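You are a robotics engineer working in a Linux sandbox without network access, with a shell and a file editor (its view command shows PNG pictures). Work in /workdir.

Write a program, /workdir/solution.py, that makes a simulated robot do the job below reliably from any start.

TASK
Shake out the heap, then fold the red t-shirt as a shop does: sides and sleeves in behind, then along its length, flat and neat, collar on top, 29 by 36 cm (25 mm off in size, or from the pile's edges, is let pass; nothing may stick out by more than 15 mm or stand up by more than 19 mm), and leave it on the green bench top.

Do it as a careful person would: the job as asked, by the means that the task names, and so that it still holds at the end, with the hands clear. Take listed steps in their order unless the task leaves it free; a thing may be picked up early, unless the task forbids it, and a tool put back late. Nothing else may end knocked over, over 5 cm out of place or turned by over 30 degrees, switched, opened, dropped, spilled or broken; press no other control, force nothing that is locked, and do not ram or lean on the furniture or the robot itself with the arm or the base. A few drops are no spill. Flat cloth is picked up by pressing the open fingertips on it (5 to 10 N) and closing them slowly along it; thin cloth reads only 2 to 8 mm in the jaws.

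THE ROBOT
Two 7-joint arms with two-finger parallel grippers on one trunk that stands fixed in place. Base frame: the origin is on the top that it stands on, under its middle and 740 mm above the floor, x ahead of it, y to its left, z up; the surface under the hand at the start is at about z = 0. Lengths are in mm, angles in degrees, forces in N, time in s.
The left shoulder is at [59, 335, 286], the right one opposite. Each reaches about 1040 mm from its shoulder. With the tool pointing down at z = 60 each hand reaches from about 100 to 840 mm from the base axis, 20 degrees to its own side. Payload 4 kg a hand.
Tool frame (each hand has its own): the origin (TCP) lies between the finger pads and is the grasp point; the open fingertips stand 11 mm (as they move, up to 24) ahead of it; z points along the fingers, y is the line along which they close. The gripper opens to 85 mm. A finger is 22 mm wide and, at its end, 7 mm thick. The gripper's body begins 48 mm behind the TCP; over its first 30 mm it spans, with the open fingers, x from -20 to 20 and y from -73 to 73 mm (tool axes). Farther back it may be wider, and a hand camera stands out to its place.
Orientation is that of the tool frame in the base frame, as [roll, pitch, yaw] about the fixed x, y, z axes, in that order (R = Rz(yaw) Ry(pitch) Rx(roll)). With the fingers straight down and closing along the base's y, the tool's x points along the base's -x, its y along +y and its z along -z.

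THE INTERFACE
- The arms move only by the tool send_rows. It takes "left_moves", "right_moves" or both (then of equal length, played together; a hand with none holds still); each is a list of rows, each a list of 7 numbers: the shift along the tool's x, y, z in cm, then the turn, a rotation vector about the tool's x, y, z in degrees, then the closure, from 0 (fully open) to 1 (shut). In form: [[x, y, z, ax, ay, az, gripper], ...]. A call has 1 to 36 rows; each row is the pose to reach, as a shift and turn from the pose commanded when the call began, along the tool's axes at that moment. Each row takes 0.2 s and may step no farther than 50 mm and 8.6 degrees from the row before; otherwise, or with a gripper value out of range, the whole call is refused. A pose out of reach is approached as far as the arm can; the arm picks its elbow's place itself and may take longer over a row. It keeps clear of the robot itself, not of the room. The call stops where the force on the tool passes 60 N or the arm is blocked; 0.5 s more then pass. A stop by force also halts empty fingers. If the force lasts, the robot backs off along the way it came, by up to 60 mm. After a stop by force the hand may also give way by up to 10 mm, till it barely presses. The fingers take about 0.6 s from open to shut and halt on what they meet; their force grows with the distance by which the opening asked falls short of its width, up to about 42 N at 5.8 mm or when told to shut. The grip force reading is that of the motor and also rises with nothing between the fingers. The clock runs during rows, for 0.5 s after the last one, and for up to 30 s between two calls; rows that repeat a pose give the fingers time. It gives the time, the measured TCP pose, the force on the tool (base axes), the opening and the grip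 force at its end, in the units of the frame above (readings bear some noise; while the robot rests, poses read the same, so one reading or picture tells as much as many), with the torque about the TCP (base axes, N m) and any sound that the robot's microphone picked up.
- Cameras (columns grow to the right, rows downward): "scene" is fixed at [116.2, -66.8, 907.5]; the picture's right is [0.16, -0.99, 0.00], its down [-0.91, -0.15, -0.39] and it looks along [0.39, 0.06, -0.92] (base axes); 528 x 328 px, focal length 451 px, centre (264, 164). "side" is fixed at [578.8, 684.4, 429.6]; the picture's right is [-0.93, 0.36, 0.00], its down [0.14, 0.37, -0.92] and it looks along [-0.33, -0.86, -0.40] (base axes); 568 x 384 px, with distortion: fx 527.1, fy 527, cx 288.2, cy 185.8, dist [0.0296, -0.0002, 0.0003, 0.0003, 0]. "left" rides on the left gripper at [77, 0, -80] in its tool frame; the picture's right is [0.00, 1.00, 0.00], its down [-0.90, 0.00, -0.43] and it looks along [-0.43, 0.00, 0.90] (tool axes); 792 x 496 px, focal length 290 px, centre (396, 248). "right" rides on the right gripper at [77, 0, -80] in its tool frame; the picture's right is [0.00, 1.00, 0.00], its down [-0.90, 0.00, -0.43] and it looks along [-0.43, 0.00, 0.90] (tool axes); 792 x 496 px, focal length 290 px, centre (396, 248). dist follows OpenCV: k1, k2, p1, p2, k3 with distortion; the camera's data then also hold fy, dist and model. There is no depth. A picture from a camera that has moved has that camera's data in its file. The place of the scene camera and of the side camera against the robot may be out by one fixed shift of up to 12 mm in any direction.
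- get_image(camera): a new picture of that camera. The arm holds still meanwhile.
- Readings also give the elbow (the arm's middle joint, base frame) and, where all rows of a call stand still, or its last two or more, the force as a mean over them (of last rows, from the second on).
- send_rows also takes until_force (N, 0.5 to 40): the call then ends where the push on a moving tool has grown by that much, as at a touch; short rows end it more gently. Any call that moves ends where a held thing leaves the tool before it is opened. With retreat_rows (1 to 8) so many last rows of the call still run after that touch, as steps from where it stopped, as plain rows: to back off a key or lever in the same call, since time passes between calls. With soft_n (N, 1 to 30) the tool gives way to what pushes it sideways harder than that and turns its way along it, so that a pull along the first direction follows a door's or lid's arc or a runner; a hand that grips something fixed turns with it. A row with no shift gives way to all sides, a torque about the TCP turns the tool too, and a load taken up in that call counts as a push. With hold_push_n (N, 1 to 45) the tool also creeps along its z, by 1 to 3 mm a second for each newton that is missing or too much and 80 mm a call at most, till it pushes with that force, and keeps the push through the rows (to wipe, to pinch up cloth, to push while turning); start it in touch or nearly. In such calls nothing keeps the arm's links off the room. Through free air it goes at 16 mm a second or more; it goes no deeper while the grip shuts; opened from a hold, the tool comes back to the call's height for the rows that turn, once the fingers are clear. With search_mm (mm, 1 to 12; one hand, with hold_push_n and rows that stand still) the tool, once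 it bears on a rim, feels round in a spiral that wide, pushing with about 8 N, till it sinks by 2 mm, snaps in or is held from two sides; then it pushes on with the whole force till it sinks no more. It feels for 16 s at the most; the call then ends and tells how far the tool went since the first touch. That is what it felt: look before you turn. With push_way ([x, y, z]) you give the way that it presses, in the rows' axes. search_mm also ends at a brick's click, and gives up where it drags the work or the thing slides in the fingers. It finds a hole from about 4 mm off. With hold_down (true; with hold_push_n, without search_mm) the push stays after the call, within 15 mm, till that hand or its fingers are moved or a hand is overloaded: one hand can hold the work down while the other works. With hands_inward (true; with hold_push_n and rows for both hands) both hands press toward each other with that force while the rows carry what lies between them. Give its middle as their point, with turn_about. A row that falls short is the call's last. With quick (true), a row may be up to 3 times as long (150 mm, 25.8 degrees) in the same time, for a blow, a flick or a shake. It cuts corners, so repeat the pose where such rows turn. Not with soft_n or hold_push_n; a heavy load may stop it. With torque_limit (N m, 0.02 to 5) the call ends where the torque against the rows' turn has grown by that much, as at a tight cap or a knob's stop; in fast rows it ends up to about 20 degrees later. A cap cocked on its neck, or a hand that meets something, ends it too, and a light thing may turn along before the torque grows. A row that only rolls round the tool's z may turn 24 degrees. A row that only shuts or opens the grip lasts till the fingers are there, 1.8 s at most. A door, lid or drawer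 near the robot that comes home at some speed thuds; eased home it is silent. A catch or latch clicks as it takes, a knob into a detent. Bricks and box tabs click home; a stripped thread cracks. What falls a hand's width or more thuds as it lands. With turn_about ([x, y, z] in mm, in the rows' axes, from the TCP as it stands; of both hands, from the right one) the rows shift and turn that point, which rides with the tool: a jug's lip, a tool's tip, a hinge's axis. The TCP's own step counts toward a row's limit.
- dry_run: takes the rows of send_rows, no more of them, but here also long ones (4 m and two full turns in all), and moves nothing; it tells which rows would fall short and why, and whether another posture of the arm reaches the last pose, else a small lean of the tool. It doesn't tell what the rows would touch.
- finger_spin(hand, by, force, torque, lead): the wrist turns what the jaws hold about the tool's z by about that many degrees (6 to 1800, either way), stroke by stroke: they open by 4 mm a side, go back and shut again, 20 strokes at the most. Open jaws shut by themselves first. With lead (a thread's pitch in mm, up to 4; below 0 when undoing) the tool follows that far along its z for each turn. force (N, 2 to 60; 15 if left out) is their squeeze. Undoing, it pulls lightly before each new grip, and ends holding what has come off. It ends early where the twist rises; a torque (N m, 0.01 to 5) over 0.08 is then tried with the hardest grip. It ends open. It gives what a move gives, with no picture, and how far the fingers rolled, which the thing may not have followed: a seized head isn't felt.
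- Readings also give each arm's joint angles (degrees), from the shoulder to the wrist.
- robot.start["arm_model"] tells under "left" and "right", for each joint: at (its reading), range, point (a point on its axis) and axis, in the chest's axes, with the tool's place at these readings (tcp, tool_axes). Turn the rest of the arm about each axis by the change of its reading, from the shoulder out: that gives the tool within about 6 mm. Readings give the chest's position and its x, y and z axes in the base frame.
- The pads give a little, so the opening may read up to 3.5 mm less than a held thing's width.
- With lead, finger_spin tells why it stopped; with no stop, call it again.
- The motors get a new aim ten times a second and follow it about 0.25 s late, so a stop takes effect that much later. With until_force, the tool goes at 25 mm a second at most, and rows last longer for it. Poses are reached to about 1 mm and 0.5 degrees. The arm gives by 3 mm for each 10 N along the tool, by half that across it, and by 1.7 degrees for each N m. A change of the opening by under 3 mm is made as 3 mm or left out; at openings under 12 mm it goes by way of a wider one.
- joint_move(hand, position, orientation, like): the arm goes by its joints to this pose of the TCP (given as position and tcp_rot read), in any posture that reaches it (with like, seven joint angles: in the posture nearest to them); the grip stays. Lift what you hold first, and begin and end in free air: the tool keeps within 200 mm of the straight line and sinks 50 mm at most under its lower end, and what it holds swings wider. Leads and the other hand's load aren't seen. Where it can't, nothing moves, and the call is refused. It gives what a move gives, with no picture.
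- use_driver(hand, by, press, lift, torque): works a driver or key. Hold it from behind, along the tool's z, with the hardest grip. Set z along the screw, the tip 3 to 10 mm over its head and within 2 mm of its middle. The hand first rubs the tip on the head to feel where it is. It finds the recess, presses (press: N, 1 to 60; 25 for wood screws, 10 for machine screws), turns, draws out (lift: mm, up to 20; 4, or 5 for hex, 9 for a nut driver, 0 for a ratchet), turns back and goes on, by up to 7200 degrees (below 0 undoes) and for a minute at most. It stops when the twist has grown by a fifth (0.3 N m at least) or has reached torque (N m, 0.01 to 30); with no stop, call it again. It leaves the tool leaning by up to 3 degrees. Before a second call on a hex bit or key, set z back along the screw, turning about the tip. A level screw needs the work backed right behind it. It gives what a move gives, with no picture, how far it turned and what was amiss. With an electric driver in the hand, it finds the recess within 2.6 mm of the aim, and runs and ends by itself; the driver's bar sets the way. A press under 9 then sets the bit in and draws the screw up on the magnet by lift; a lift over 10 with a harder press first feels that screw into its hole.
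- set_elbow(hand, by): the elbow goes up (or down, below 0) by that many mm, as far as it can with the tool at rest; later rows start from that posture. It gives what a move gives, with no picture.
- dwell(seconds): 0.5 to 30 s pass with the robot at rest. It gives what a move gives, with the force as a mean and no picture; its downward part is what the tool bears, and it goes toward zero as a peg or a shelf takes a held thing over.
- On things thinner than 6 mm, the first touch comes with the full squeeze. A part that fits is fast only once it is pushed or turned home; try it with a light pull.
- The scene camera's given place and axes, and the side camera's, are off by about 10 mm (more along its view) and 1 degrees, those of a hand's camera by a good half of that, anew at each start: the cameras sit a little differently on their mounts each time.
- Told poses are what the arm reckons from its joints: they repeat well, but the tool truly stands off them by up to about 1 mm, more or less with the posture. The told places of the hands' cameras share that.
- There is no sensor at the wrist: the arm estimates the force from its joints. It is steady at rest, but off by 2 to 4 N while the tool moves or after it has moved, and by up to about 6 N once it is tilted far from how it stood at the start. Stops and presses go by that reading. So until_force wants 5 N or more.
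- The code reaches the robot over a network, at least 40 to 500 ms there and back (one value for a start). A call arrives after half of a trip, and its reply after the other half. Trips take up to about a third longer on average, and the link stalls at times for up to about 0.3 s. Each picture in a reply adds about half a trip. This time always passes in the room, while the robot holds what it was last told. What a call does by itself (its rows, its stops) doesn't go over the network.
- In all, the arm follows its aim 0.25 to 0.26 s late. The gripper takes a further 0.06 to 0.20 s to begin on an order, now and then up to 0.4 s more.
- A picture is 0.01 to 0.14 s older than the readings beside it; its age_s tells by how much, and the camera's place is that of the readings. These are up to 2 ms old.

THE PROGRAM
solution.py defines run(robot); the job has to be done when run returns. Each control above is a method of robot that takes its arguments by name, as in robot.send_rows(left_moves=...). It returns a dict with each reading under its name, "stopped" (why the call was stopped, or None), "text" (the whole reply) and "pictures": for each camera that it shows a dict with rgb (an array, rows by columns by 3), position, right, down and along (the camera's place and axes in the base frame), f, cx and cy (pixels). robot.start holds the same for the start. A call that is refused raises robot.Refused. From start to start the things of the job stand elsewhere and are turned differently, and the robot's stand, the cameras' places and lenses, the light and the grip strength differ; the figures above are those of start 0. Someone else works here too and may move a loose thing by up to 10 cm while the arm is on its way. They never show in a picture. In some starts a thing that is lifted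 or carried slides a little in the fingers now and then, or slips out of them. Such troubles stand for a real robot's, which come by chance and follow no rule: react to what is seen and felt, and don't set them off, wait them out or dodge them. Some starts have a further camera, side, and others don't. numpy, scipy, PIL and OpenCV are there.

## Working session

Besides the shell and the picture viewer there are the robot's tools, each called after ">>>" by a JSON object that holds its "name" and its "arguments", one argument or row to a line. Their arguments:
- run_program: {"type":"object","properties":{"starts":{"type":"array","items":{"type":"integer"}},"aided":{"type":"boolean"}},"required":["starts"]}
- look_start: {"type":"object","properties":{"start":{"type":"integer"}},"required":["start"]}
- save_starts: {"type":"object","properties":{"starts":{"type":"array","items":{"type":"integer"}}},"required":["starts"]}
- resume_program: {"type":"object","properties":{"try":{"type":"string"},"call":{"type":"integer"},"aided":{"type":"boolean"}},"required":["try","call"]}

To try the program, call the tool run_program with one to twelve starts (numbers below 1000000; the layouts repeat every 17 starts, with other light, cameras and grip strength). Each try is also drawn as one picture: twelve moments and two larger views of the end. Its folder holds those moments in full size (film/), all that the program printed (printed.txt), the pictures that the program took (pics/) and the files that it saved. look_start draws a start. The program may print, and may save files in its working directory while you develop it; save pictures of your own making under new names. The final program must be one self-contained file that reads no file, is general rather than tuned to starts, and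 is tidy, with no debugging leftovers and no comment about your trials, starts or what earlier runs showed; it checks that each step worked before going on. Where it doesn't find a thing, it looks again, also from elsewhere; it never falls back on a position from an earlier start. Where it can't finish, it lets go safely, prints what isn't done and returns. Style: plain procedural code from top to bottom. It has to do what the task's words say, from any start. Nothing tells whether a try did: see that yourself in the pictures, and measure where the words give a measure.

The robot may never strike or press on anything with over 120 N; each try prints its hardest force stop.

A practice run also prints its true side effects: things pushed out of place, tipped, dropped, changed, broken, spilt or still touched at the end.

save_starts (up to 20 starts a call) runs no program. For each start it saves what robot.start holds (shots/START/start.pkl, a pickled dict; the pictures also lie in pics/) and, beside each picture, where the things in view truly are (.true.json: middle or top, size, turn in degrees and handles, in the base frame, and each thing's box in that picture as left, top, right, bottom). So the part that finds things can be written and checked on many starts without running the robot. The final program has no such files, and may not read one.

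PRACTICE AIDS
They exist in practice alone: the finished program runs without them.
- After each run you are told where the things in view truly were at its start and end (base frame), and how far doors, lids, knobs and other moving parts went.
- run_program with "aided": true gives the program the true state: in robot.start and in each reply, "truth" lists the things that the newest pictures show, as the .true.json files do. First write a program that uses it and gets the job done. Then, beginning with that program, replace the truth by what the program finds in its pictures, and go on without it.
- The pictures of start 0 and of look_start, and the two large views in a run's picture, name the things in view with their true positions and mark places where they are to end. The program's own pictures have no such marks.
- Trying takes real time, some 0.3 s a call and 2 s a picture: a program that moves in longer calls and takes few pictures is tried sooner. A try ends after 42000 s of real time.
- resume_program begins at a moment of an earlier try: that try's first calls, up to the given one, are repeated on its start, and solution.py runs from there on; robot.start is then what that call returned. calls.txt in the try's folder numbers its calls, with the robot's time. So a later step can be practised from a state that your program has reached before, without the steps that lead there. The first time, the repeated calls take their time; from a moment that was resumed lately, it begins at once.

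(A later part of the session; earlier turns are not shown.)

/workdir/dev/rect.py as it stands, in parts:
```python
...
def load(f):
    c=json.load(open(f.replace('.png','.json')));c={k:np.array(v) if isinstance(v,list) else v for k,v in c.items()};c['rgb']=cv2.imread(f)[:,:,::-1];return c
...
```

```bash
cd /workdir; cat dev/kin.py dev/rect.py dev/mont.py; ls runs/007_start11 runs/007_start11/pics runs/007_start11/film; cat runs/007_start11/log.txt | head -150
```

```text
import numpy as np,pickle
from scipy.spatial.transform import Rotation as Rot
def rotm(ax,a):
    K=np.array([[0,-ax[2],ax[1]],[ax[2],0,-ax[0]],[-ax[1],ax[0],0]])
    return np.eye(3)+np.sin(a)*K+(1-np.cos(a))*K@K
def fk(m,q,chest=(0,0,286)):
    R=np.eye(3);t=np.zeros(3);P=[];A=[]
    for i in range(7):
        ax=np.array(m['axis'][i]);ax=ax/np.linalg.norm(ax);p=np.array(m['point'][i])
        P.append(R@p+t+chest);A.append(R@ax)
        Ri=rotm(ax,np.radians(q[i]-m['at'][i]))
        t=t+R@(p-Ri@p);R=R@Ri
    return R@np.array(m['tcp'])+t+chest,R@np.array(m['tool_axes']).T,np.array(P),np.array(A)
def jac(p,P,A):
    return np.vstack([np.cross(A,p-P).T/300,A.T])
def ik(m,q,p,R,it=30):
    q=np.array(q,float);lo,hi=np.array(m['range']).T
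    for _ in range(it):
        pc,Rc,P,A=fk(m,q)
        e=np.r_[(p-pc)/300,Rot.from_matrix(R@Rc.T).as_rotvec()]
        if np.linalg.norm(e)<1e-3:break
        J=jac(pc,P,A);free=np.ones(7)
        for _ in range(3):
            Jf=J*free
            dq=np.degrees(Jf.T@np.linalg.solve(Jf@Jf.T+1e-3*np.eye(6),e))
            dq*=min(1,15/np.abs(dq).max())
            bad=((q+dq<lo)|(q+dq>hi))&(free>0)
            if not bad.any():break
            free[bad]=0
        q=np.clip(q+dq,lo,hi)
    return q,np.linalg.norm(e)*300
if __name__=='__main__':
    M=pickle.load(open('shots/0/start.pkl','rb'))['arm_model']
    np.set_printoptions(precision=1,suppress=True)
    for i in range(17):
        d=pickle.load(open(f'shots/{i}/start.pkl','rb'))
        o=[]
        for h in('left','right'):
            q=np.array(d[h+'_joint angles']);p,R,P,A=fk(M[h],q)
            s,e,w=P[1],P[3],P[5];n=(w-s)/np.linalg.norm(w-s);up=np.array([0,0,1.])-n*n[2];up/=np.linalg.norm(up)
            sw=np.degrees(np.arctan2((e-s)@np.cross(up,n),(e-s)@up))
            o.append(f"{q} sw {sw:.0f} err {np.linalg.norm(p-d[h+'_position']):.1f}")
        print(i,*o)
    print(ik(M['left'],M['left']['at'],np.array([427.3, 258.8, 199.6]),np.diag([-1.,1,-1])))
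import sys,json,cv2,numpy as np,glob
def load(f):
    c=json.load(open(f.replace('.png','.json')));c={k:np.array(v) if isinstance(v,list) else v for k,v in c.items()};c['rgb']=cv2.imread(f)[:,:,::-1];return c
def rect(c,x0=50,x1=750,y0=-500,y1=450,s=1,z=2):
    X,Y=np.meshgrid(np.arange(x1,x0,-s),np.arange(y1,y0,-s),indexing='ij');d=np.stack([X,Y,X*0+z],-1)-c['position'];w=np.maximum(d@c['along'],1)
    im=cv2.remap(np.ascontiguousarray(c['rgb']),np.float32(c['cx']+c['f']*(d@c['right'])/w-.5),np.float32(c['cy']+c['f']*(d@c['down'])/w-.5),cv2.INTER_CUBIC)
    for x in range(-1000,1000,100):
        cv2.putText(im,str(x),(0,int((x1-x)/s)),0,.35,(255,255,255));cv2.putText(im,str(x),(int((y1-x)/s),10),0,.35,(255,255,255))
        for y in range(-1000,1000,100):cv2.circle(im,(int((y1-y)/s),int((x1-x)/s)),1,(255,255,255))
    return im
if __name__=='__main__':
    I=[rect(load(f)) for f in sys.argv[2:]];I+=[I[0]*0]*(len(I)%2)
    cv2.imwrite(sys.argv[1],np.vstack([np.hstack(I[i:i+2]) for i in range(0,len(I),2)])[:,:,::-1])
import sys,cv2,numpy as np
out,cols,w=sys.argv[1],int(sys.argv[2]),int(sys.argv[3]);I=[]
for f in sys.argv[4:]:
    im=cv2.imread(f);h=int(w*.64);im=cv2.resize(im,(w,h),interpolation=cv2.INTER_AREA);cv2.putText(im,f.replace('runs/','').replace('start','').replace('pics/','')[:-4],(2,12),0,.45,(255,255,255));I.append(im)
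I+=[I[0]*0]*(-len(I)%cols);cv2.imwrite(out,np.vstack([np.hstack(I[i:i+cols]) for i in range(0,len(I),cols)]))
runs/007_start11:
calls.txt
film
film.png
log.txt
pics
printed.txt
solution.py

runs/007_start11/film:
00_0s.png
01_6s.png
02_18s.png
03_26s.png
04_44s.png
05_56s.png
06_64s.png
07_72s.png
08_81s.png
09_88s.png
10_97s.png
11_97s.png

runs/007_start11/pics:
000_left.json
000_left.png
000_right.json
000_right.png
000_scene.json
000_scene.png
000_side.json
000_side.png
010_side.json
010_side.png
011_right.json
011_right.png
013_side.json
013_side.png
014_right.json
014_right.png
017_right.json
017_right.png
020_right.json
020_right.png
025_side.json
025_side.png
026_left.json
026_left.png
029_side.json
029_side.png
030_left.json
030_left.png
032_left.json
032_left.png
036_left.json
036_left.png
042_scene.json
042_scene.png
043_side.json
043_side.png
044_left.json
044_left.png
045_right.json
045_right.png
049_scene.json
049_scene.png
050_side.json
050_side.png
051_left.json
051_left.png
052_right.json
052_right.png
054_left.json
054_left.png
055_right.json
055_right.png
059_left.json
059_left.png
060_right.json
060_right.png
063_right.json
063_right.png
067_right.json
067_right.png
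070_right.json
070_right.png
074_right.json
074_right.png
076_scene.json
076_scene.png
077_side.json
077_side.png
078_left.json
078_left.png
079_right.json
079_right.png
{'w': 50, 'dz': 2, 'push': 7, 'n': 3, 'shake': 1, 'last': 'sleeve', 'along': 1, 'in': 25}
#work:393 rows 23 clock 5.7 dt 5.7 real -0 miss 1  
    l [525.6, 228.7, 250.0] F [-0.6, 0.2, -1.9] w 64.8 q [13, 25, 1, 84, 0, 70, 0]
    r [519.8, -300.5, 230.1] F [-1.1, -0.8, -0.4] w 63.3 q [0, 25, -6, 90, 3, 66, 24]
    T [[620, 236, 4], [515, 209, 2], [608, 356, 12], [594, 167, 1]] [415, 262, 4] 0.12 144.0
left [12.7, 25.4, 0.9, 84.4, -0.4, 70.2, 0.5]
right [-0.3, 24.7, -5.8, 89.7, 2.9, 65.7, 23.5]
#work:399 rows 14 clock 10.9 dt 5.2 real 141 miss 1  
    l [525.9, 228.7, 300.7] F [-0.1, -0.5, -1.6] w 6.6 q [12, 24, 0, 78, 0, 79, 0]
    T [[616, 257, 13], [554, 253, 2], [588, 365, 16], [596, 167, 1]] [414, 262, 4] 0.12 311.0
#work:404 rows 13 clock 14.8 dt 3.9 real 170 miss 2  
    l [479.8, -10.2, 778.4] F [-3.8, -1.0, -1.3] w 6.6 q [32, 8, -10, 35, 3, 76, -1]
    r [489.7, -380.3, 329.7] F [-1.1, -1.3, -1.8] w 69.3 q [-10, 17, -4, 82, 1, 81, 36]
    T [[594, -99, 537], [614, 9, 468], [481, 14, 324], [510, -90, 405]] [529, -27, 412] 0.09 795.0
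#work:406 rows 6 clock 17.5 dt 2.7 real 117 miss 1 {'quick': True} 
    l [479.2, -10.9, 779.7] F [-3.6, 1.1, -1.1] w 6.3 q [32, 8, -10, 36, 3, 76, -1]
    T [[589, -91, 528], [595, 14, 464], [462, -16, 323], [494, -111, 399]] [527, -45, 410] 0.08 796.0
lowest 2 323.0
#work:414 rows 16 clock 22.2 dt 4.7 real 152 miss 1  
    l [480.8, 309.3, 277.1] F [1.1, 1.0, -0.7] w 6.3 q [1, 17, -2, 92, 0, 71, 36]
    T [[557, 248, 2], [478, 265, 2], [416, 67, 1], [514, 59, 2]] [458, 131, 7] 0.16 287.0
pinch {'right': [422.0, 91.0]} attempt 0 opt 1 0.0
#pinch:308 rows 17 clock 26.4 dt 4.2 real 139 miss 7  
    r [423.8, 94.0, 28.5] F [-2.1, 0.0, 9.5] w 51.4 q [47, 51, -4, 82, 4, 46, -66]
    T [[557, 248, 2], [478, 265, 2], [416, 65, 1], [515, 58, 2]] [458, 131, 4] 0.16 287.0
#pinch:312 rows 5 clock 30.0 dt 3.6 real 160 miss 4 {'hold_push_n': 7} 
    r [423.8, 93.9, 32.6] F [0.5, 2.8, 7.8] w 4.5 q [47, 50, -4, 82, 4, 47, -66]
    T [[559, 249, 2], [478, 265, 2], [410, 49, 1], [501, 45, 8]] [455, 117, 4] 0.15 287.0
#pinch:313 rows 3 clock 31.1 dt 1.1 real 47 miss 5  
    r [421.6, 88.4, 75.7] F [-1.5, -0.2, -1.7] w 4.5 q [47, 46, -4, 81, 3, 53, -66]
    T [[559, 249, 2], [478, 265, 2], [409, 51, 1], [496, 51, 31]] [453, 116, 7] 0.16 287.0
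#work:420 rows 17 clock 35.8 dt 4.7 real 164 miss 4  
    l [490.2, 319.7, 329.7] F [0.7, 1.6, -1.8] w 70.3 q [0, 17, -2, 83, 0, 81, 38]
    r [480.2, -107.0, 647.0] F [0.5, -0.2, -3.0] w 4.5 q [27, 11, -2, 38, 1, 100, -43]
    T [[600, -218, 98], [480, 57, 2], [522, -223, 82], [544, -151, 614]] [488, -186, 455] 0.12 651.0
#work:404 rows 10 clock 38.3 dt 2.5 real 85 miss 7  
    r [482.0, -44.8, 946.5] F [1.3, -0.7, -0.3] w 4.5 q [28, 2, -8, 36, 3, 55, -2]
    T [[546, 77, 425], [436, 30, 230], [571, -61, 409], [554, -57, 949]] [532, -88, 782] 0.1 970.0
#work:406 rows 6 clock 40.6 dt 2.3 real 69 miss 1 {'quick': True} 
    r [479.8, -50.5, 949.8] F [1.4, -1.9, -0.4] w 4.5 q [27, 1, -8, 36, 2, 55, -1]
    T [[528, 48, 423], [443, 0, 224], [558, -82, 411], [552, -60, 950]] [523, -93, 785] 0.09 971.0
lowest 1 224.0
#work:414 rows 14 clock 44.2 dt 3.6 real 122 miss 3  
    r [482.9, -370.3, 546.3] F [0.2, -0.6, -2.3] w 3.8 q [-1, 7, 5, 57, 0, 99, 39]
    T [[570, -295, 15], [448, -61, 2], [577, -333, 1], [550, -383, 496]] [540, -416, 333] 0.16 546.0
pinch {'left': [451.0, -86.0]} attempt 0 opt 0 0.0
#pinch:308 rows 16 clock 48.1 dt 3.9 real 102 miss 5  
    l [451.2, -88.0, 26.9] F [1.1, 1.2, 6.2] w 50.0 q [47, 53, 0, 78, 0, 49, -52]
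    T [[570, -295, 15], [448, -61, 1], [577, -333, 1], [552, -381, 497]] [557, -412, 335] 0.16 547.0
#pinch:312 rows 5 clock 55.6 dt 7.5 real 258 miss 8 {'hold_push_n': 7} 
    l [452.1, -87.8, 29.9] F [0.5, 0.7, 6.8] w 5.6 q [47, 52, 0, 78, 0, 49, -52]
    T [[570, -295, 15], [451, -79, 1], [577, -333, 1], [552, -380, 497]] [558, -411, 335] 0.15 547.0
#pinch:313 rows 3 clock 58.0 dt 2.4 real 86 miss 5  
    l [449.0, -84.6, 75.0] F [1.0, 0.2, -3.2] w 3.5 q [47, 48, 0, 78, 0, 54, -52]
    T [[570, -295, 15], [446, -62, 2], [577, -333, 1], [552, -380, 497]] [558, -411, 335] 0.16 547.0
#stretch:347 rows 13 clock 61.4 dt 3.4 real 134 miss 5  
    l [478.6, 250.0, 535.1] F [-1.0, 0.2, -0.7] w 3.5 q [6, 8, -7, 57, 1, 99, 38]
    r [482.7, -310.0, 541.2] F [-0.3, -0.1, -0.3] w 3.8 q [4, 7, 1, 57, 1, 100, 48]
    T [[523, 160, 232], [499, 271, 418], [492, 19, 57], [548, -301, 486]] [525, -253, 318] 0.17 541.0
#stretch:349 rows 1 clock 62.1 dt 0.7 real 33 miss 5  
    l [478.5, 265.2, 535.2] F [-0.5, -0.7, -1.4] w 3.5 q [4, 8, -6, 57, 1, 100, 40]
    r [483.2, -325.2, 540.9] F [-0.2, 0.8, -1.3] w 3.8 q [2, 7, 1, 57, 1, 100, 50]
    T [[518, 153, 237], [504, 302, 420], [484, 20, 66], [549, -315, 485]] [520, -260, 320] 0.16 540.0
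#stretch:354 rows 1 clock 63.0 dt 0.9 real 32 miss 5  
    l [478.2, 281.3, 535.2] F [-0.2, -3.8, -0.3] w 3.5 q [2, 7, -5, 58, 1, 99, 43]
    r [483.1, -341.9, 540.6] F [1.1, 2.9, -0.8] w 4.5 q [1, 7, 2, 57, 0, 100, 52]
    T [[521, 140, 247], [499, 326, 419], [471, 21, 82], [550, -330, 486]] [516, -269, 323] 0.17 540.0
STRETCH 625 5.2 455.0
#stretch:354 rows 1 clock 63.7 dt 0.7 real 28 miss 5  
    l [478.6, 297.2, 535.7] F [-0.1, -5.0, 0.4] w 3.5 q [1, 7, -4, 58, 0, 99, 46]
    r [483.0, -358.2, 541.2] F [-0.2, 5.5, -0.5] w 4.5 q [-1, 8, 3, 57, 0, 100, 55]
    T [[506, 130, 260], [498, 353, 423], [467, 25, 103], [551, -342, 488]] [518, -275, 327] 0.17 540.0
STRETCH 660 9.0 459.0
#work:424 rows 19 clock 68.4 dt 4.7 real 185 miss 6  
    l [638.7, 283.7, 36.0] F [1.5, -1.5, -1.4] w 3.5 q [1, 53, -6, 76, 6, 52, 53]
    r [645.4, -341.9, 42.2] F [-1.0, 1.4, 0.0] w 3.8 q [0, 52, 1, 76, 1, 51, 62]
    T [[393, 146, 2], [592, 307, 1], [234, 9, 1], [658, -306, 1]] [461, -293, 2] 0.55 41.0
#let_go:448 rows 14 clock 72.5 dt 4.1 real 73 miss 5  
    l [438.6, 130.4, 474.9] F [1.3, 2.2, -0.2] w 85.0 q [27, 13, 0, 62, 0, 100, -28]
    r [442.7, -191.0, 479.4] F [-0.5, 0.6, 0.3] w 85.0 q [27, 10, 9, 64, -1, 100, -19]
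    T [[393, 144, 2], [593, 308, 1], [234, 8, 1], [656, -292, 1]] [461, -294, 2] 0.56 57.0
pinch {'left': [619.0, -212.0], 'right': [284.0, -274.0]} attempt 0 opt 0 0.0
#pinch:308 rows 17 clock 76.8 dt 4.3 real 44 miss 7  
    l [619.8, -210.9, 24.4] F [0.1, 3.0, 8.7] w 52.8 q [44, 72, 2, 36, -2, 57, -54]
    r [290.5, -276.3, 22.5] F [-1.1, -1.8, 4.1] w 50.8 q [18, 33, 7, 137, -10, 19, 8]
    T [[393, 144, 2], [595, 308, 1], [234, 8, 1], [656, -292, 1]] [461, -294, 2] 0.56 57.0
#pinch:312 rows 5 clock 80.9 dt 4.1 real 167 miss 9 {'hold_push_n': 7} 
    l [617.5, -210.1, 31.2] F [1.8, 1.0, 7.9] w 7.3 q [44, 70, 2, 38, -2, 57, -54]
    r [290.7, -275.4, 25.0] F [-1.5, 0.6, 9.2] w 0.0 q [19, 33, 7, 137, -9, 20, 7]
    T [[397, 140, 2], [603, 304, 1], [234, 8, 1], [656, -286, 1]] [461, -293, 2] 0.55 62.0
#pinch:313 rows 3 clock 82.5 dt 1.6 real 60 miss 7  
    l [616.9, -210.2, 73.9] F [-0.8, 3.6, -3.1] w 7.3 q [44, 67, 2, 37, -2, 60, -54]
    r [283.4, -275.4, 77.1] F [-1.0, 0.1, -1.1] w 0.0 q [22, 21, 10, 138, -6, 28, 4]
    T [[399, 135, 2], [607, 301, 1], [234, 8, 1], [650, -273, 1]] [461, -293, 2] 0.54 74.0
#pinch:321 rows 2 clock 84.3 dt 1.8 real 60 miss 3  
    r [283.5, -275.5, 83.1] F [-0.6, 0.6, -1.8] w 70.0 q [22, 20, 10, 137, -6, 30, 4]
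    T [[399, 135, 2], [607, 301, 1], [234, 8, 1], [650, -273, 1]] [461, -293, 2] 0.54 74.0
pinch {'right': [280.0, -249.0]} attempt 1 opt 0 0.0
#pinch:308 rows 5 clock 85.9 dt 1.6 real 51 miss 1  
    r [278.5, -249.9, 17.6] F [-1.7, 1.1, 8.0] w 71.0 q [23, 34, 5, 138, -10, 17, 2]
    T [[399, 135, 2], [607, 301, 1], [234, 8, 1], [650, -273, 1]] [461, -293, 2] 0.54 74.0
#pinch:312 rows 5 clock 88.3 dt 2.4 real 85 miss 8 {'hold_push_n': 9} 
    r [279.9, -248.5, 25.2] F [-2.4, 3.6, 9.6] w 0.0 q [24, 32, 6, 138, -10, 19, 2]
    T [[399, 135, 2], [607, 301, 1], [234, 8, 1], [650, -273, 1]] [461, -293, 2] 0.54 74.0
#pinch:313 rows 3 clock 89.5 dt 1.2 real 33 miss 3  
    r [278.7, -250.2, 77.7] F [-0.5, -0.2, -1.2] w 0.0 q [27, 21, 9, 138, -7, 28, -1]
    T [[399, 135, 2], [607, 301, 1], [234, 8, 1], [650, -273, 1]] [461, -293, 2] 0.54 74.0
#pinch:321 rows 2 clock 90.5 dt 1.0 real 25 miss 3  
    r [279.7, -250.5, 82.6] F [-1.6, 0.0, -1.8] w 70.0 q [27, 20, 9, 138, -7, 29, -1]
    T [[399, 135, 2], [607, 301, 1], [234, 8, 1], [650, -273, 1]] [461, -293, 2] 0.54 74.0
pinch {'right': [275.0, -225.0]} attempt 2 opt 0 0.0
#pinch:308 rows 5 clock 92.0 dt 1.5 real 38 miss 2  
    r [273.7, -225.4, 17.3] F [-3.2, 2.3, 13.1] w 72.1 q [29, 34, 5, 138, -9, 17, -5]
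    T [[399, 135, 2], [607, 301, 1], [234, 8, 1], [650, -273, 1]] [461, -293, 2] 0.54 74.0
#pinch:312 rows 5 clock 94.5 dt 2.5 real 74 miss 9 {'hold_push_n': 11} 
    r [276.3, -223.4, 25.0] F [-2.3, 6.8, 11.9] w 0.0 q [30, 32, 5, 137, -9, 18, -6]
    T [[399, 135, 2], [607, 301, 1], [234, 8, 1], [650, -273, 1]] [461, -293, 2] 0.54 74.0
#pinch:313 rows 3 clock 95.6 dt 1.1 real 38 miss 4  
    r [274.3, -226.7, 76.7] F [-0.1, -0.3, -1.1] w 0.0 q [33, 21, 9, 138, -6, 27, -9]
    T [[399, 135, 2], [607, 301, 1], [234, 8, 1], [650, -273, 1]] [461, -293, 2] 0.54 74.0
#pinch:321 rows 2 clock 96.7 dt 1.1 real 29 miss 4  
    r [274.0, -226.6, 81.5] F [-0.7, -0.2, -1.9] w 70.0 q [33, 20, 9, 138, -6, 28, -9]
    T [[399, 135, 2], [607, 301, 1], [234, 8, 1], [650, -273, 1]] [461, -293, 2] 0.54 74.0
ABORT Trouble('pinch')
```

View /workdir/start0/pics/000_scene.png

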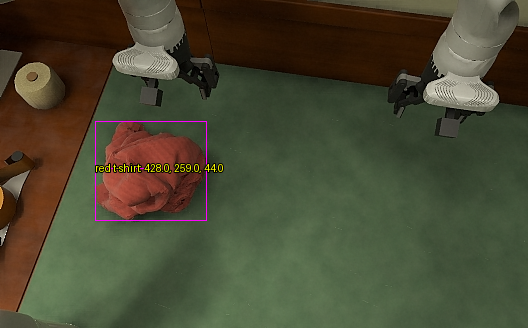

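View /workdir/start0/pics/000_side.png

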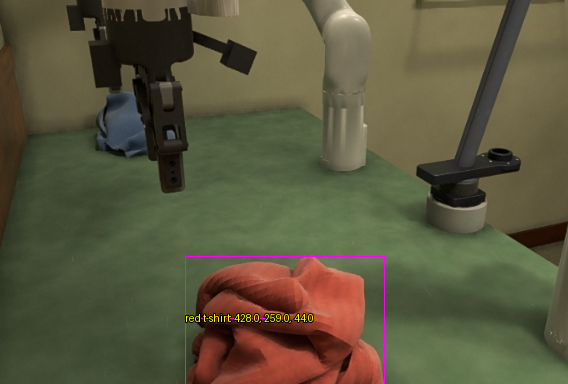

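```bash
cd /workdir; python3 dev/mont.py v/m1.png 3 560 runs/007_start0/pics/*_scene.png runs/007_start2/pics/*_scene.png runs/007_start5/pics/*_scene.png runs/007_start9/pics/*_scene.png runs/007_start11/pics/*_scene.png runs/007_start12/pics/*_scene.png; ls runs/007_*/pics/*scene.png | wc -l; for s in 0 2 5 9 12; do echo == $s; tail -n 8 runs/007_start$s/log.txt; done
```

```text
16
== 0
    r [479.7, -318.0, 541.3] F [-0.8, 23.3, 1.8] w 8.9 q [-15, 9, -21, 56, 3, 101, 48]
    T [[503, 215, 358], [471, 282, 506], [468, -341, 515], [507, -330, 476]] [516, -288, 494] 0.14 550.0
#stretch:354 rows 1 clock 59.0 dt 1.1 real 63 miss 15  stopped in row 1 (left hand): the held thing left the tool; the commanded pose is now the measured one
    l [481.2, 297.3, 540.0] F [0.5, 2.0, -1.6] w 0.0 q [-6, 9, -14, 56, 3, 101, 44]
    r [479.9, -357.4, 538.9] F [-1.6, 2.1, 0.7] w 8.1 q [-18, 9, -19, 56, 4, 101, 51]
    T [[571, -509, 61], [532, -496, 9], [468, -381, 514], [496, -402, 493]] [517, -365, 492] 0.11 546.0
STRETCH 625 -45.3 522.0
ABORT Trouble('lost')
== 2
    r [479.4, -325.4, 539.8] F [-0.2, 2.3, -0.1] w 5.2 q [-15, 8, -20, 56, 4, 101, 47]
    T [[598, -222, 2], [571, -377, 10], [462, -345, 512], [494, -363, 468]] [525, -346, 427] 0.08 548.0
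#stretch:354 rows 1 clock 70.0 dt 0.8 real 22 miss 1  
    l [479.7, 282.4, 539.5] F [0.3, -0.2, 0.7] w 0.0 q [1, 8, -7, 57, 1, 100, 43]
    r [479.8, -342.8, 540.5] F [0.9, 1.2, -0.8] w 5.2 q [-16, 9, -19, 56, 4, 101, 49]
    T [[611, -228, 7], [559, -355, 8], [463, -363, 513], [498, -384, 470]] [529, -367, 427] 0.09 548.0
STRETCH 625 -2.1 514.0
ABORT Trouble('lost')
== 5
STRETCH 765 -3.9 664.0
risk 8
#stretch:354 rows 3 clock 64.0 dt 1.1 real 59 miss 72  stopped in row 3 (left hand): the force on the tool passed its limit at 61 N (the readings are from after the stop); the commanded pose is now the measured one
    l [478.1, 307.3, 558.7] F [0.8, -1.3, 0.5] w 0.0 q [-17, 16, 7, 50, -39, 114, 82]
    r [484.4, -361.1, 560.4] F [1.5, -1.8, -1.8] w 2.8 q [-37, 18, -16, 48, -31, 111, 76]
    T [[560, -407, 363], [556, -434, 258], [401, -600, 133], [562, -502, 486]] [516, -566, 167] 0.17 558.0
STRETCH 800 -56.2 400.0
ABORT Trouble('lost')
== 9
    l [651.1, -70.0, 79.3] F [-1.8, 1.8, 0.2] w 0.0 q [28, 68, -24, 35, 23, 76, 116]
    r [338.0, -206.7, 78.7] F [-0.3, -0.6, 1.3] w 0.0 q [20, 24, -5, 131, 5, 26, -6]
    T [[415, 58, 2], [568, 308, 3], [270, -21, 2], [616, -367, 1]] [534, -230, 3] 0.4 51.0
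#pinch:321 rows 2 clock 94.8 dt 1.9 real 10 miss 5  
    l [651.2, -70.5, 85.1] F [-1.0, 0.0, -1.0] w 69.9 q [28, 68, -24, 35, 23, 76, 116]
    r [337.9, -206.6, 84.5] F [0.2, -0.1, 2.4] w 70.5 q [20, 23, -5, 130, 5, 27, -6]
    T [[415, 58, 2], [568, 308, 3], [270, -21, 2], [616, -367, 1]] [534, -230, 3] 0.4 51.0
ABORT Trouble('pinch')
== 12
    r [479.5, 6.7, 539.9] F [-0.2, -0.5, 0.8] w 0.0 q [46, 22, 16, 39, -8, 100, 16]
    T [[517, 551, 410], [506, 589, 507], [521, 596, 26], [472, 580, 135]] [445, 612, 7] 0.08 539.0
#stretch:354 rows 1 clock 71.9 dt 0.9 real 28 miss 1  
    l [479.9, 614.5, 540.4] F [0.0, -0.3, -2.9] w 6.3 q [-33, 19, 2, 43, -1, 100, 76]
    r [479.4, -10.5, 539.7] F [0.3, 1.0, -0.6] w 0.0 q [44, 21, 16, 41, -8, 100, 17]
    T [[525, 573, 409], [507, 606, 507], [508, 587, 28], [462, 582, 137]] [441, 610, 9] 0.09 539.0
STRETCH 625 1.2 479.0
ABORT Trouble('lost')
```

View /workdir/v/m1.png

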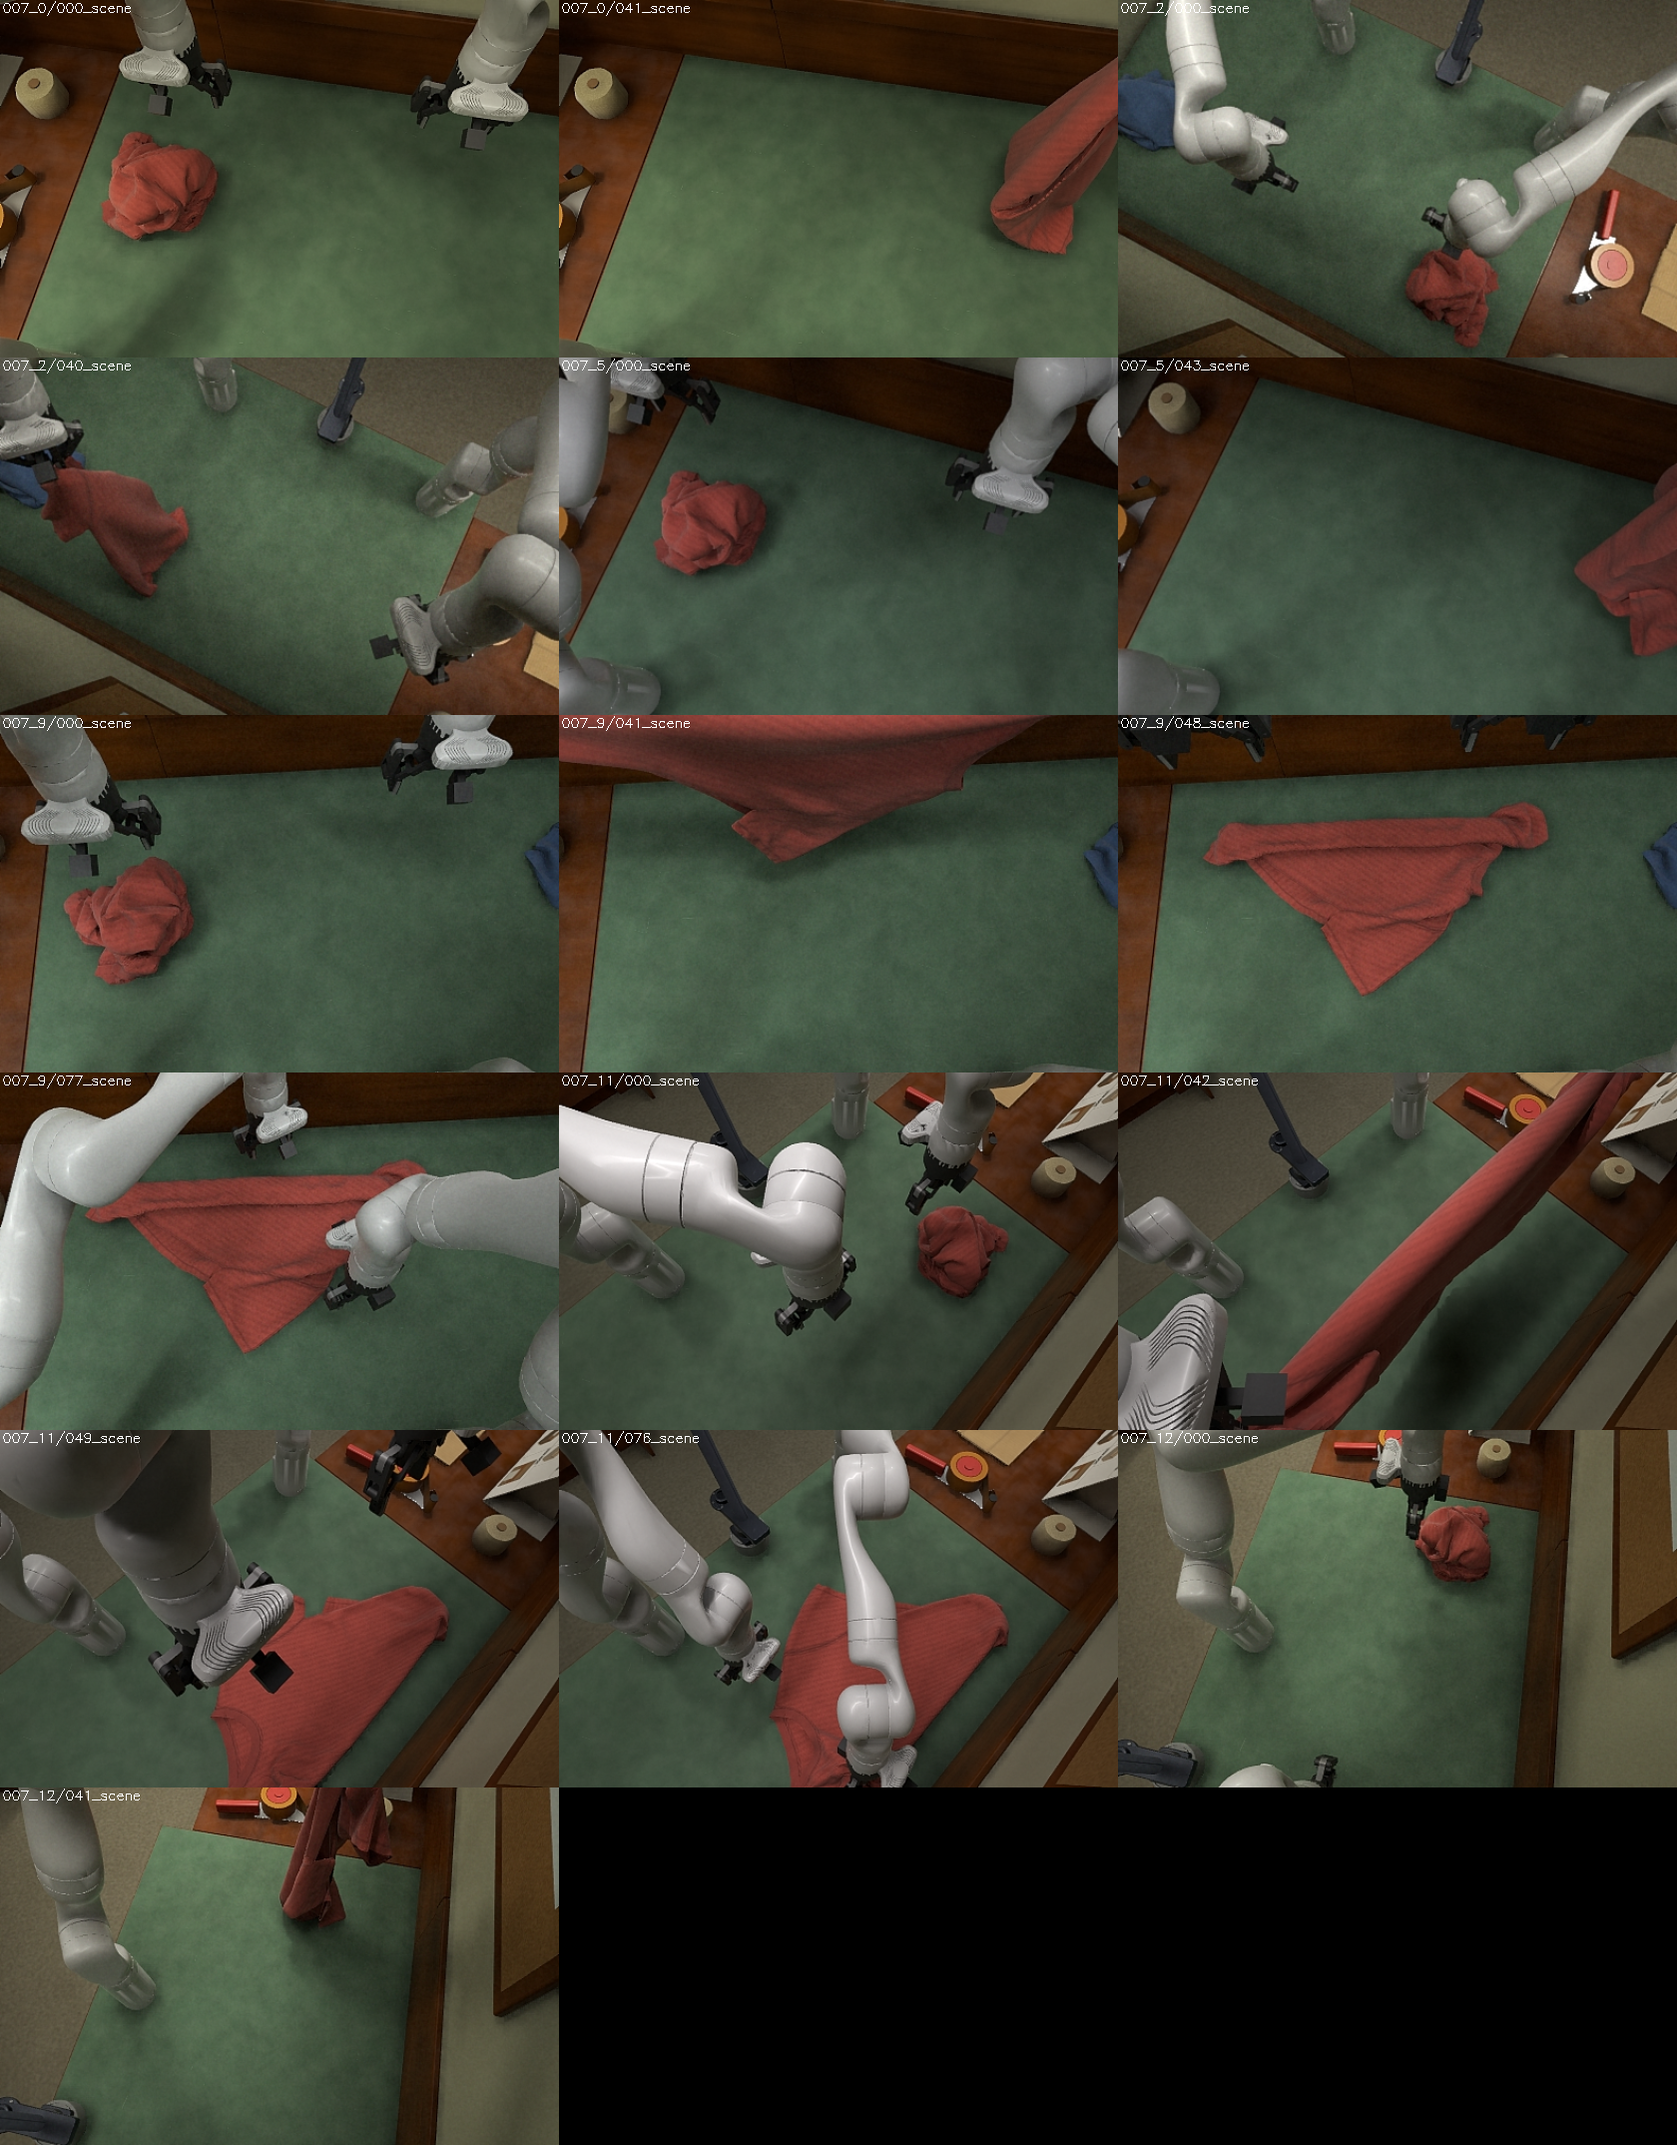

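```bash
cd /workdir; cat > /tmp/a.py <<'E'
import pickle,json,numpy as np
np.set_printoptions(precision=0,suppress=True,linewidth=200)
for i in range(17):
    d=pickle.load(open(f'shots/{i}/start.pkl','rb'));tr=json.load(open(f'shots/{i}/pics/000_scene.true.json'))['things'];b=tr[0];a=np.radians(b['yaw']);u=np.array([np.cos(a),np.sin(a)]);v=np.array([np.sin(a),-np.cos(a)])
    M=np.array([u,v]);c=M@b['top'][:2]
    print(i,'yaw',b['yaw'],'wall %.0f left %.0f'%(c[1]+390,c[0]+639),'L',M@d['left_position'][:2],round(d['left_position'][2]),'R',M@d['right_position'][:2],'heap',M@tr[1]['centre'][:2],{k:(p['rgb'].shape[:2],round(p['f']),'dist' in p) for k,p in d['pictures'].items()})
print(d['pictures']['left'].keys(), d['pictures']['scene'].keys())
E
python3 /tmp/a.py; ls runs/004_start1/pics; python3 - <<'E'
import json,glob
for f in sorted(glob.glob('/workdir/runs/004_start1/pics/*.json')):
    c=json.load(open(f));print(f[-16:],c['position'],c['along'])
E
```

```text
0 yaw 90.0 wall 738 left 440 L [177. 513.] 243 R [-245.  532.] heap [259. 428.] {'scene': ((328, 528), 451, False), 'right': ((496, 792), 290, False), 'left': ((496, 792), 290, False), 'side': ((384, 568), 527, True)}
1 yaw 45.0 wall 438 left 739 L [584. 117.] 286 R [278. 367.] heap [537. 192.] {'scene': ((328, 528), 404, False), 'right': ((496, 792), 290, False), 'left': ((496, 792), 290, False), 'side': ((384, 568), 527, True)}
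2 yaw 90.0 wall 738 left 440 L [171. 427.] 306 R [-225.  495.] heap [241. 524.] {'scene': ((328, 528), 451, False), 'right': ((496, 792), 290, False), 'left': ((496, 792), 290, False), 'side': ((384, 568), 527, True)}
3 yaw 90.0 wall 538 left 540 L [446. 441.] 302 R [  7. 376.] heap [359. 340.] {'scene': ((328, 528), 304, False), 'right': ((496, 792), 290, False), 'left': ((496, 792), 290, False), 'side': ((384, 568), 492, True)}
4 yaw 45.0 wall 488 left 690 L [515. 171.] 327 R [213. 407.] heap [499. 164.] {'scene': ((328, 528), 413, False), 'right': ((496, 792), 290, False), 'left': ((496, 792), 290, False), 'side': ((384, 568), 504, True)}
5 yaw 90.0 wall 738 left 490 L [350. 520.] 244 R [-179.  513.] heap [314. 405.] {'scene': ((328, 528), 451, False), 'right': ((496, 792), 290, False), 'left': ((496, 792), 290, False), 'side': ((384, 568), 527, True)}
6 yaw 90.0 wall 688 left 390 L [ 83. 367.] 332 R [-211.  409.] heap [243. 499.] {'scene': ((328, 528), 451, False), 'right': ((496, 792), 290, False), 'left': ((496, 792), 290, False), 'side': ((384, 568), 527, True)}
7 yaw 45.0 wall 538 left 640 L [368. 277.] 250 R [127. 442.] heap [433. 306.] {'scene': ((328, 528), 451, False), 'right': ((496, 792), 290, False), 'left': ((496, 792), 290, False), 'side': ((384, 568), 498, True)}
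8 yaw 45.0 wall 488 left 690 L [508. 191.] 241 R [204. 412.] heap [499. 150.] {'scene': ((328, 528), 418, False), 'right': ((496, 792), 290, False), 'left': ((496, 792), 290, False), 'side': ((384, 568), 527, True)}
9 yaw 90.0 wall 738 left 390 L [162. 430.] 303 R [-297.  503.] heap [195. 419.] {'scene': ((328, 528), 451, False), 'right': ((496, 792), 290, False), 'left': ((496, 792), 290, False), 'side': ((384, 568), 527, True)}
10 yaw 90.0 wall 688 left 390 L [168. 428.] 339 R [-275.  468.] heap [181. 454.] {'scene': ((328, 528), 451, False), 'right': ((496, 792), 290, False), 'left': ((496, 792), 290, False), 'side': ((384, 568), 527, True)}
11 yaw 90.0 wall 738 left 440 L [161. 431.] 262 R [-147.  435.] heap [229. 526.] {'scene': ((328, 528), 355, False), 'right': ((496, 792), 290, False), 'left': ((496, 792), 290, False), 'side': ((384, 568), 527, True)}
12 yaw 90.0 wall 738 left 840 L [582. 428.] 258 R [ 18. 376.] heap [673. 522.] {'scene': ((328, 528), 377, False), 'right': ((496, 792), 290, False), 'left': ((496, 792), 290, False), 'side': ((384, 568), 527, True)}
13 yaw 90.0 wall 638 left 440 L [190. 418.] 332 R [-224.  496.] heap [228. 425.] {'scene': ((328, 528), 369, False), 'right': ((496, 792), 290, False), 'left': ((496, 792), 290, False), 'side': ((384, 568), 527, True)}
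14 yaw 45.0 wall 438 left 640 L [519. 161.] 269 R [159. 341.] heap [426. 218.] {'scene': ((328, 528), 376, False), 'right': ((496, 792), 290, False), 'left': ((496, 792), 290, False), 'side': ((384, 568), 527, True)}
15 yaw 90.0 wall 688 left 390 L [123. 443.] 324 R [-264.  475.] heap [177. 414.] {'scene': ((328, 528), 405, False), 'right': ((496, 792), 290, False), 'left': ((496, 792), 290, False), 'side': ((384, 568), 527, True)}
16 yaw 90.0 wall 688 left 440 L [189. 419.] 266 R [-170.  516.] heap [226. 415.] {'scene': ((328, 528), 345, False), 'right': ((496, 792), 290, False), 'left': ((496, 792), 290, False), 'side': ((384, 568), 527, True)}
dict_keys(['position', 'right', 'down', 'along', 'f', 'cx', 'cy', 'age_s', 'rgb']) dict_keys(['position', 'right', 'down', 'along', 'f', 'cx', 'cy', 'age_s', 'rgb'])
000_left.json
000_left.png
000_right.json
000_right.png
000_scene.json
000_scene.png
000_side.json
000_side.png
002_left.json
002_left.png
003_right.json
003_right.png
006_left.json
006_left.png
cs/000_left.json [418.0, 330.2, 365.7] [0.4299, -0.0008, -0.9028]
s/000_right.json [379.2, -62.7, 336.3] [0.4305, -0.0003, -0.9026]
s/000_scene.json [102.4, 168.5, 990.7] [0.1986, -0.1804, -0.9633]
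cs/000_side.json [836.4, 1022.0, 413.5] [-0.4533, -0.8617, -0.228]
cs/002_left.json [422.0, 359.3, 558.3] [0.4052, -0.166, -0.899]
s/003_right.json [314.9, 36.9, 559.5] [0.3969, -0.1635, -0.9032]
cs/006_left.json [424.6, 401.5, 587.4] [0.7066, -0.7026, 0.0839]
```

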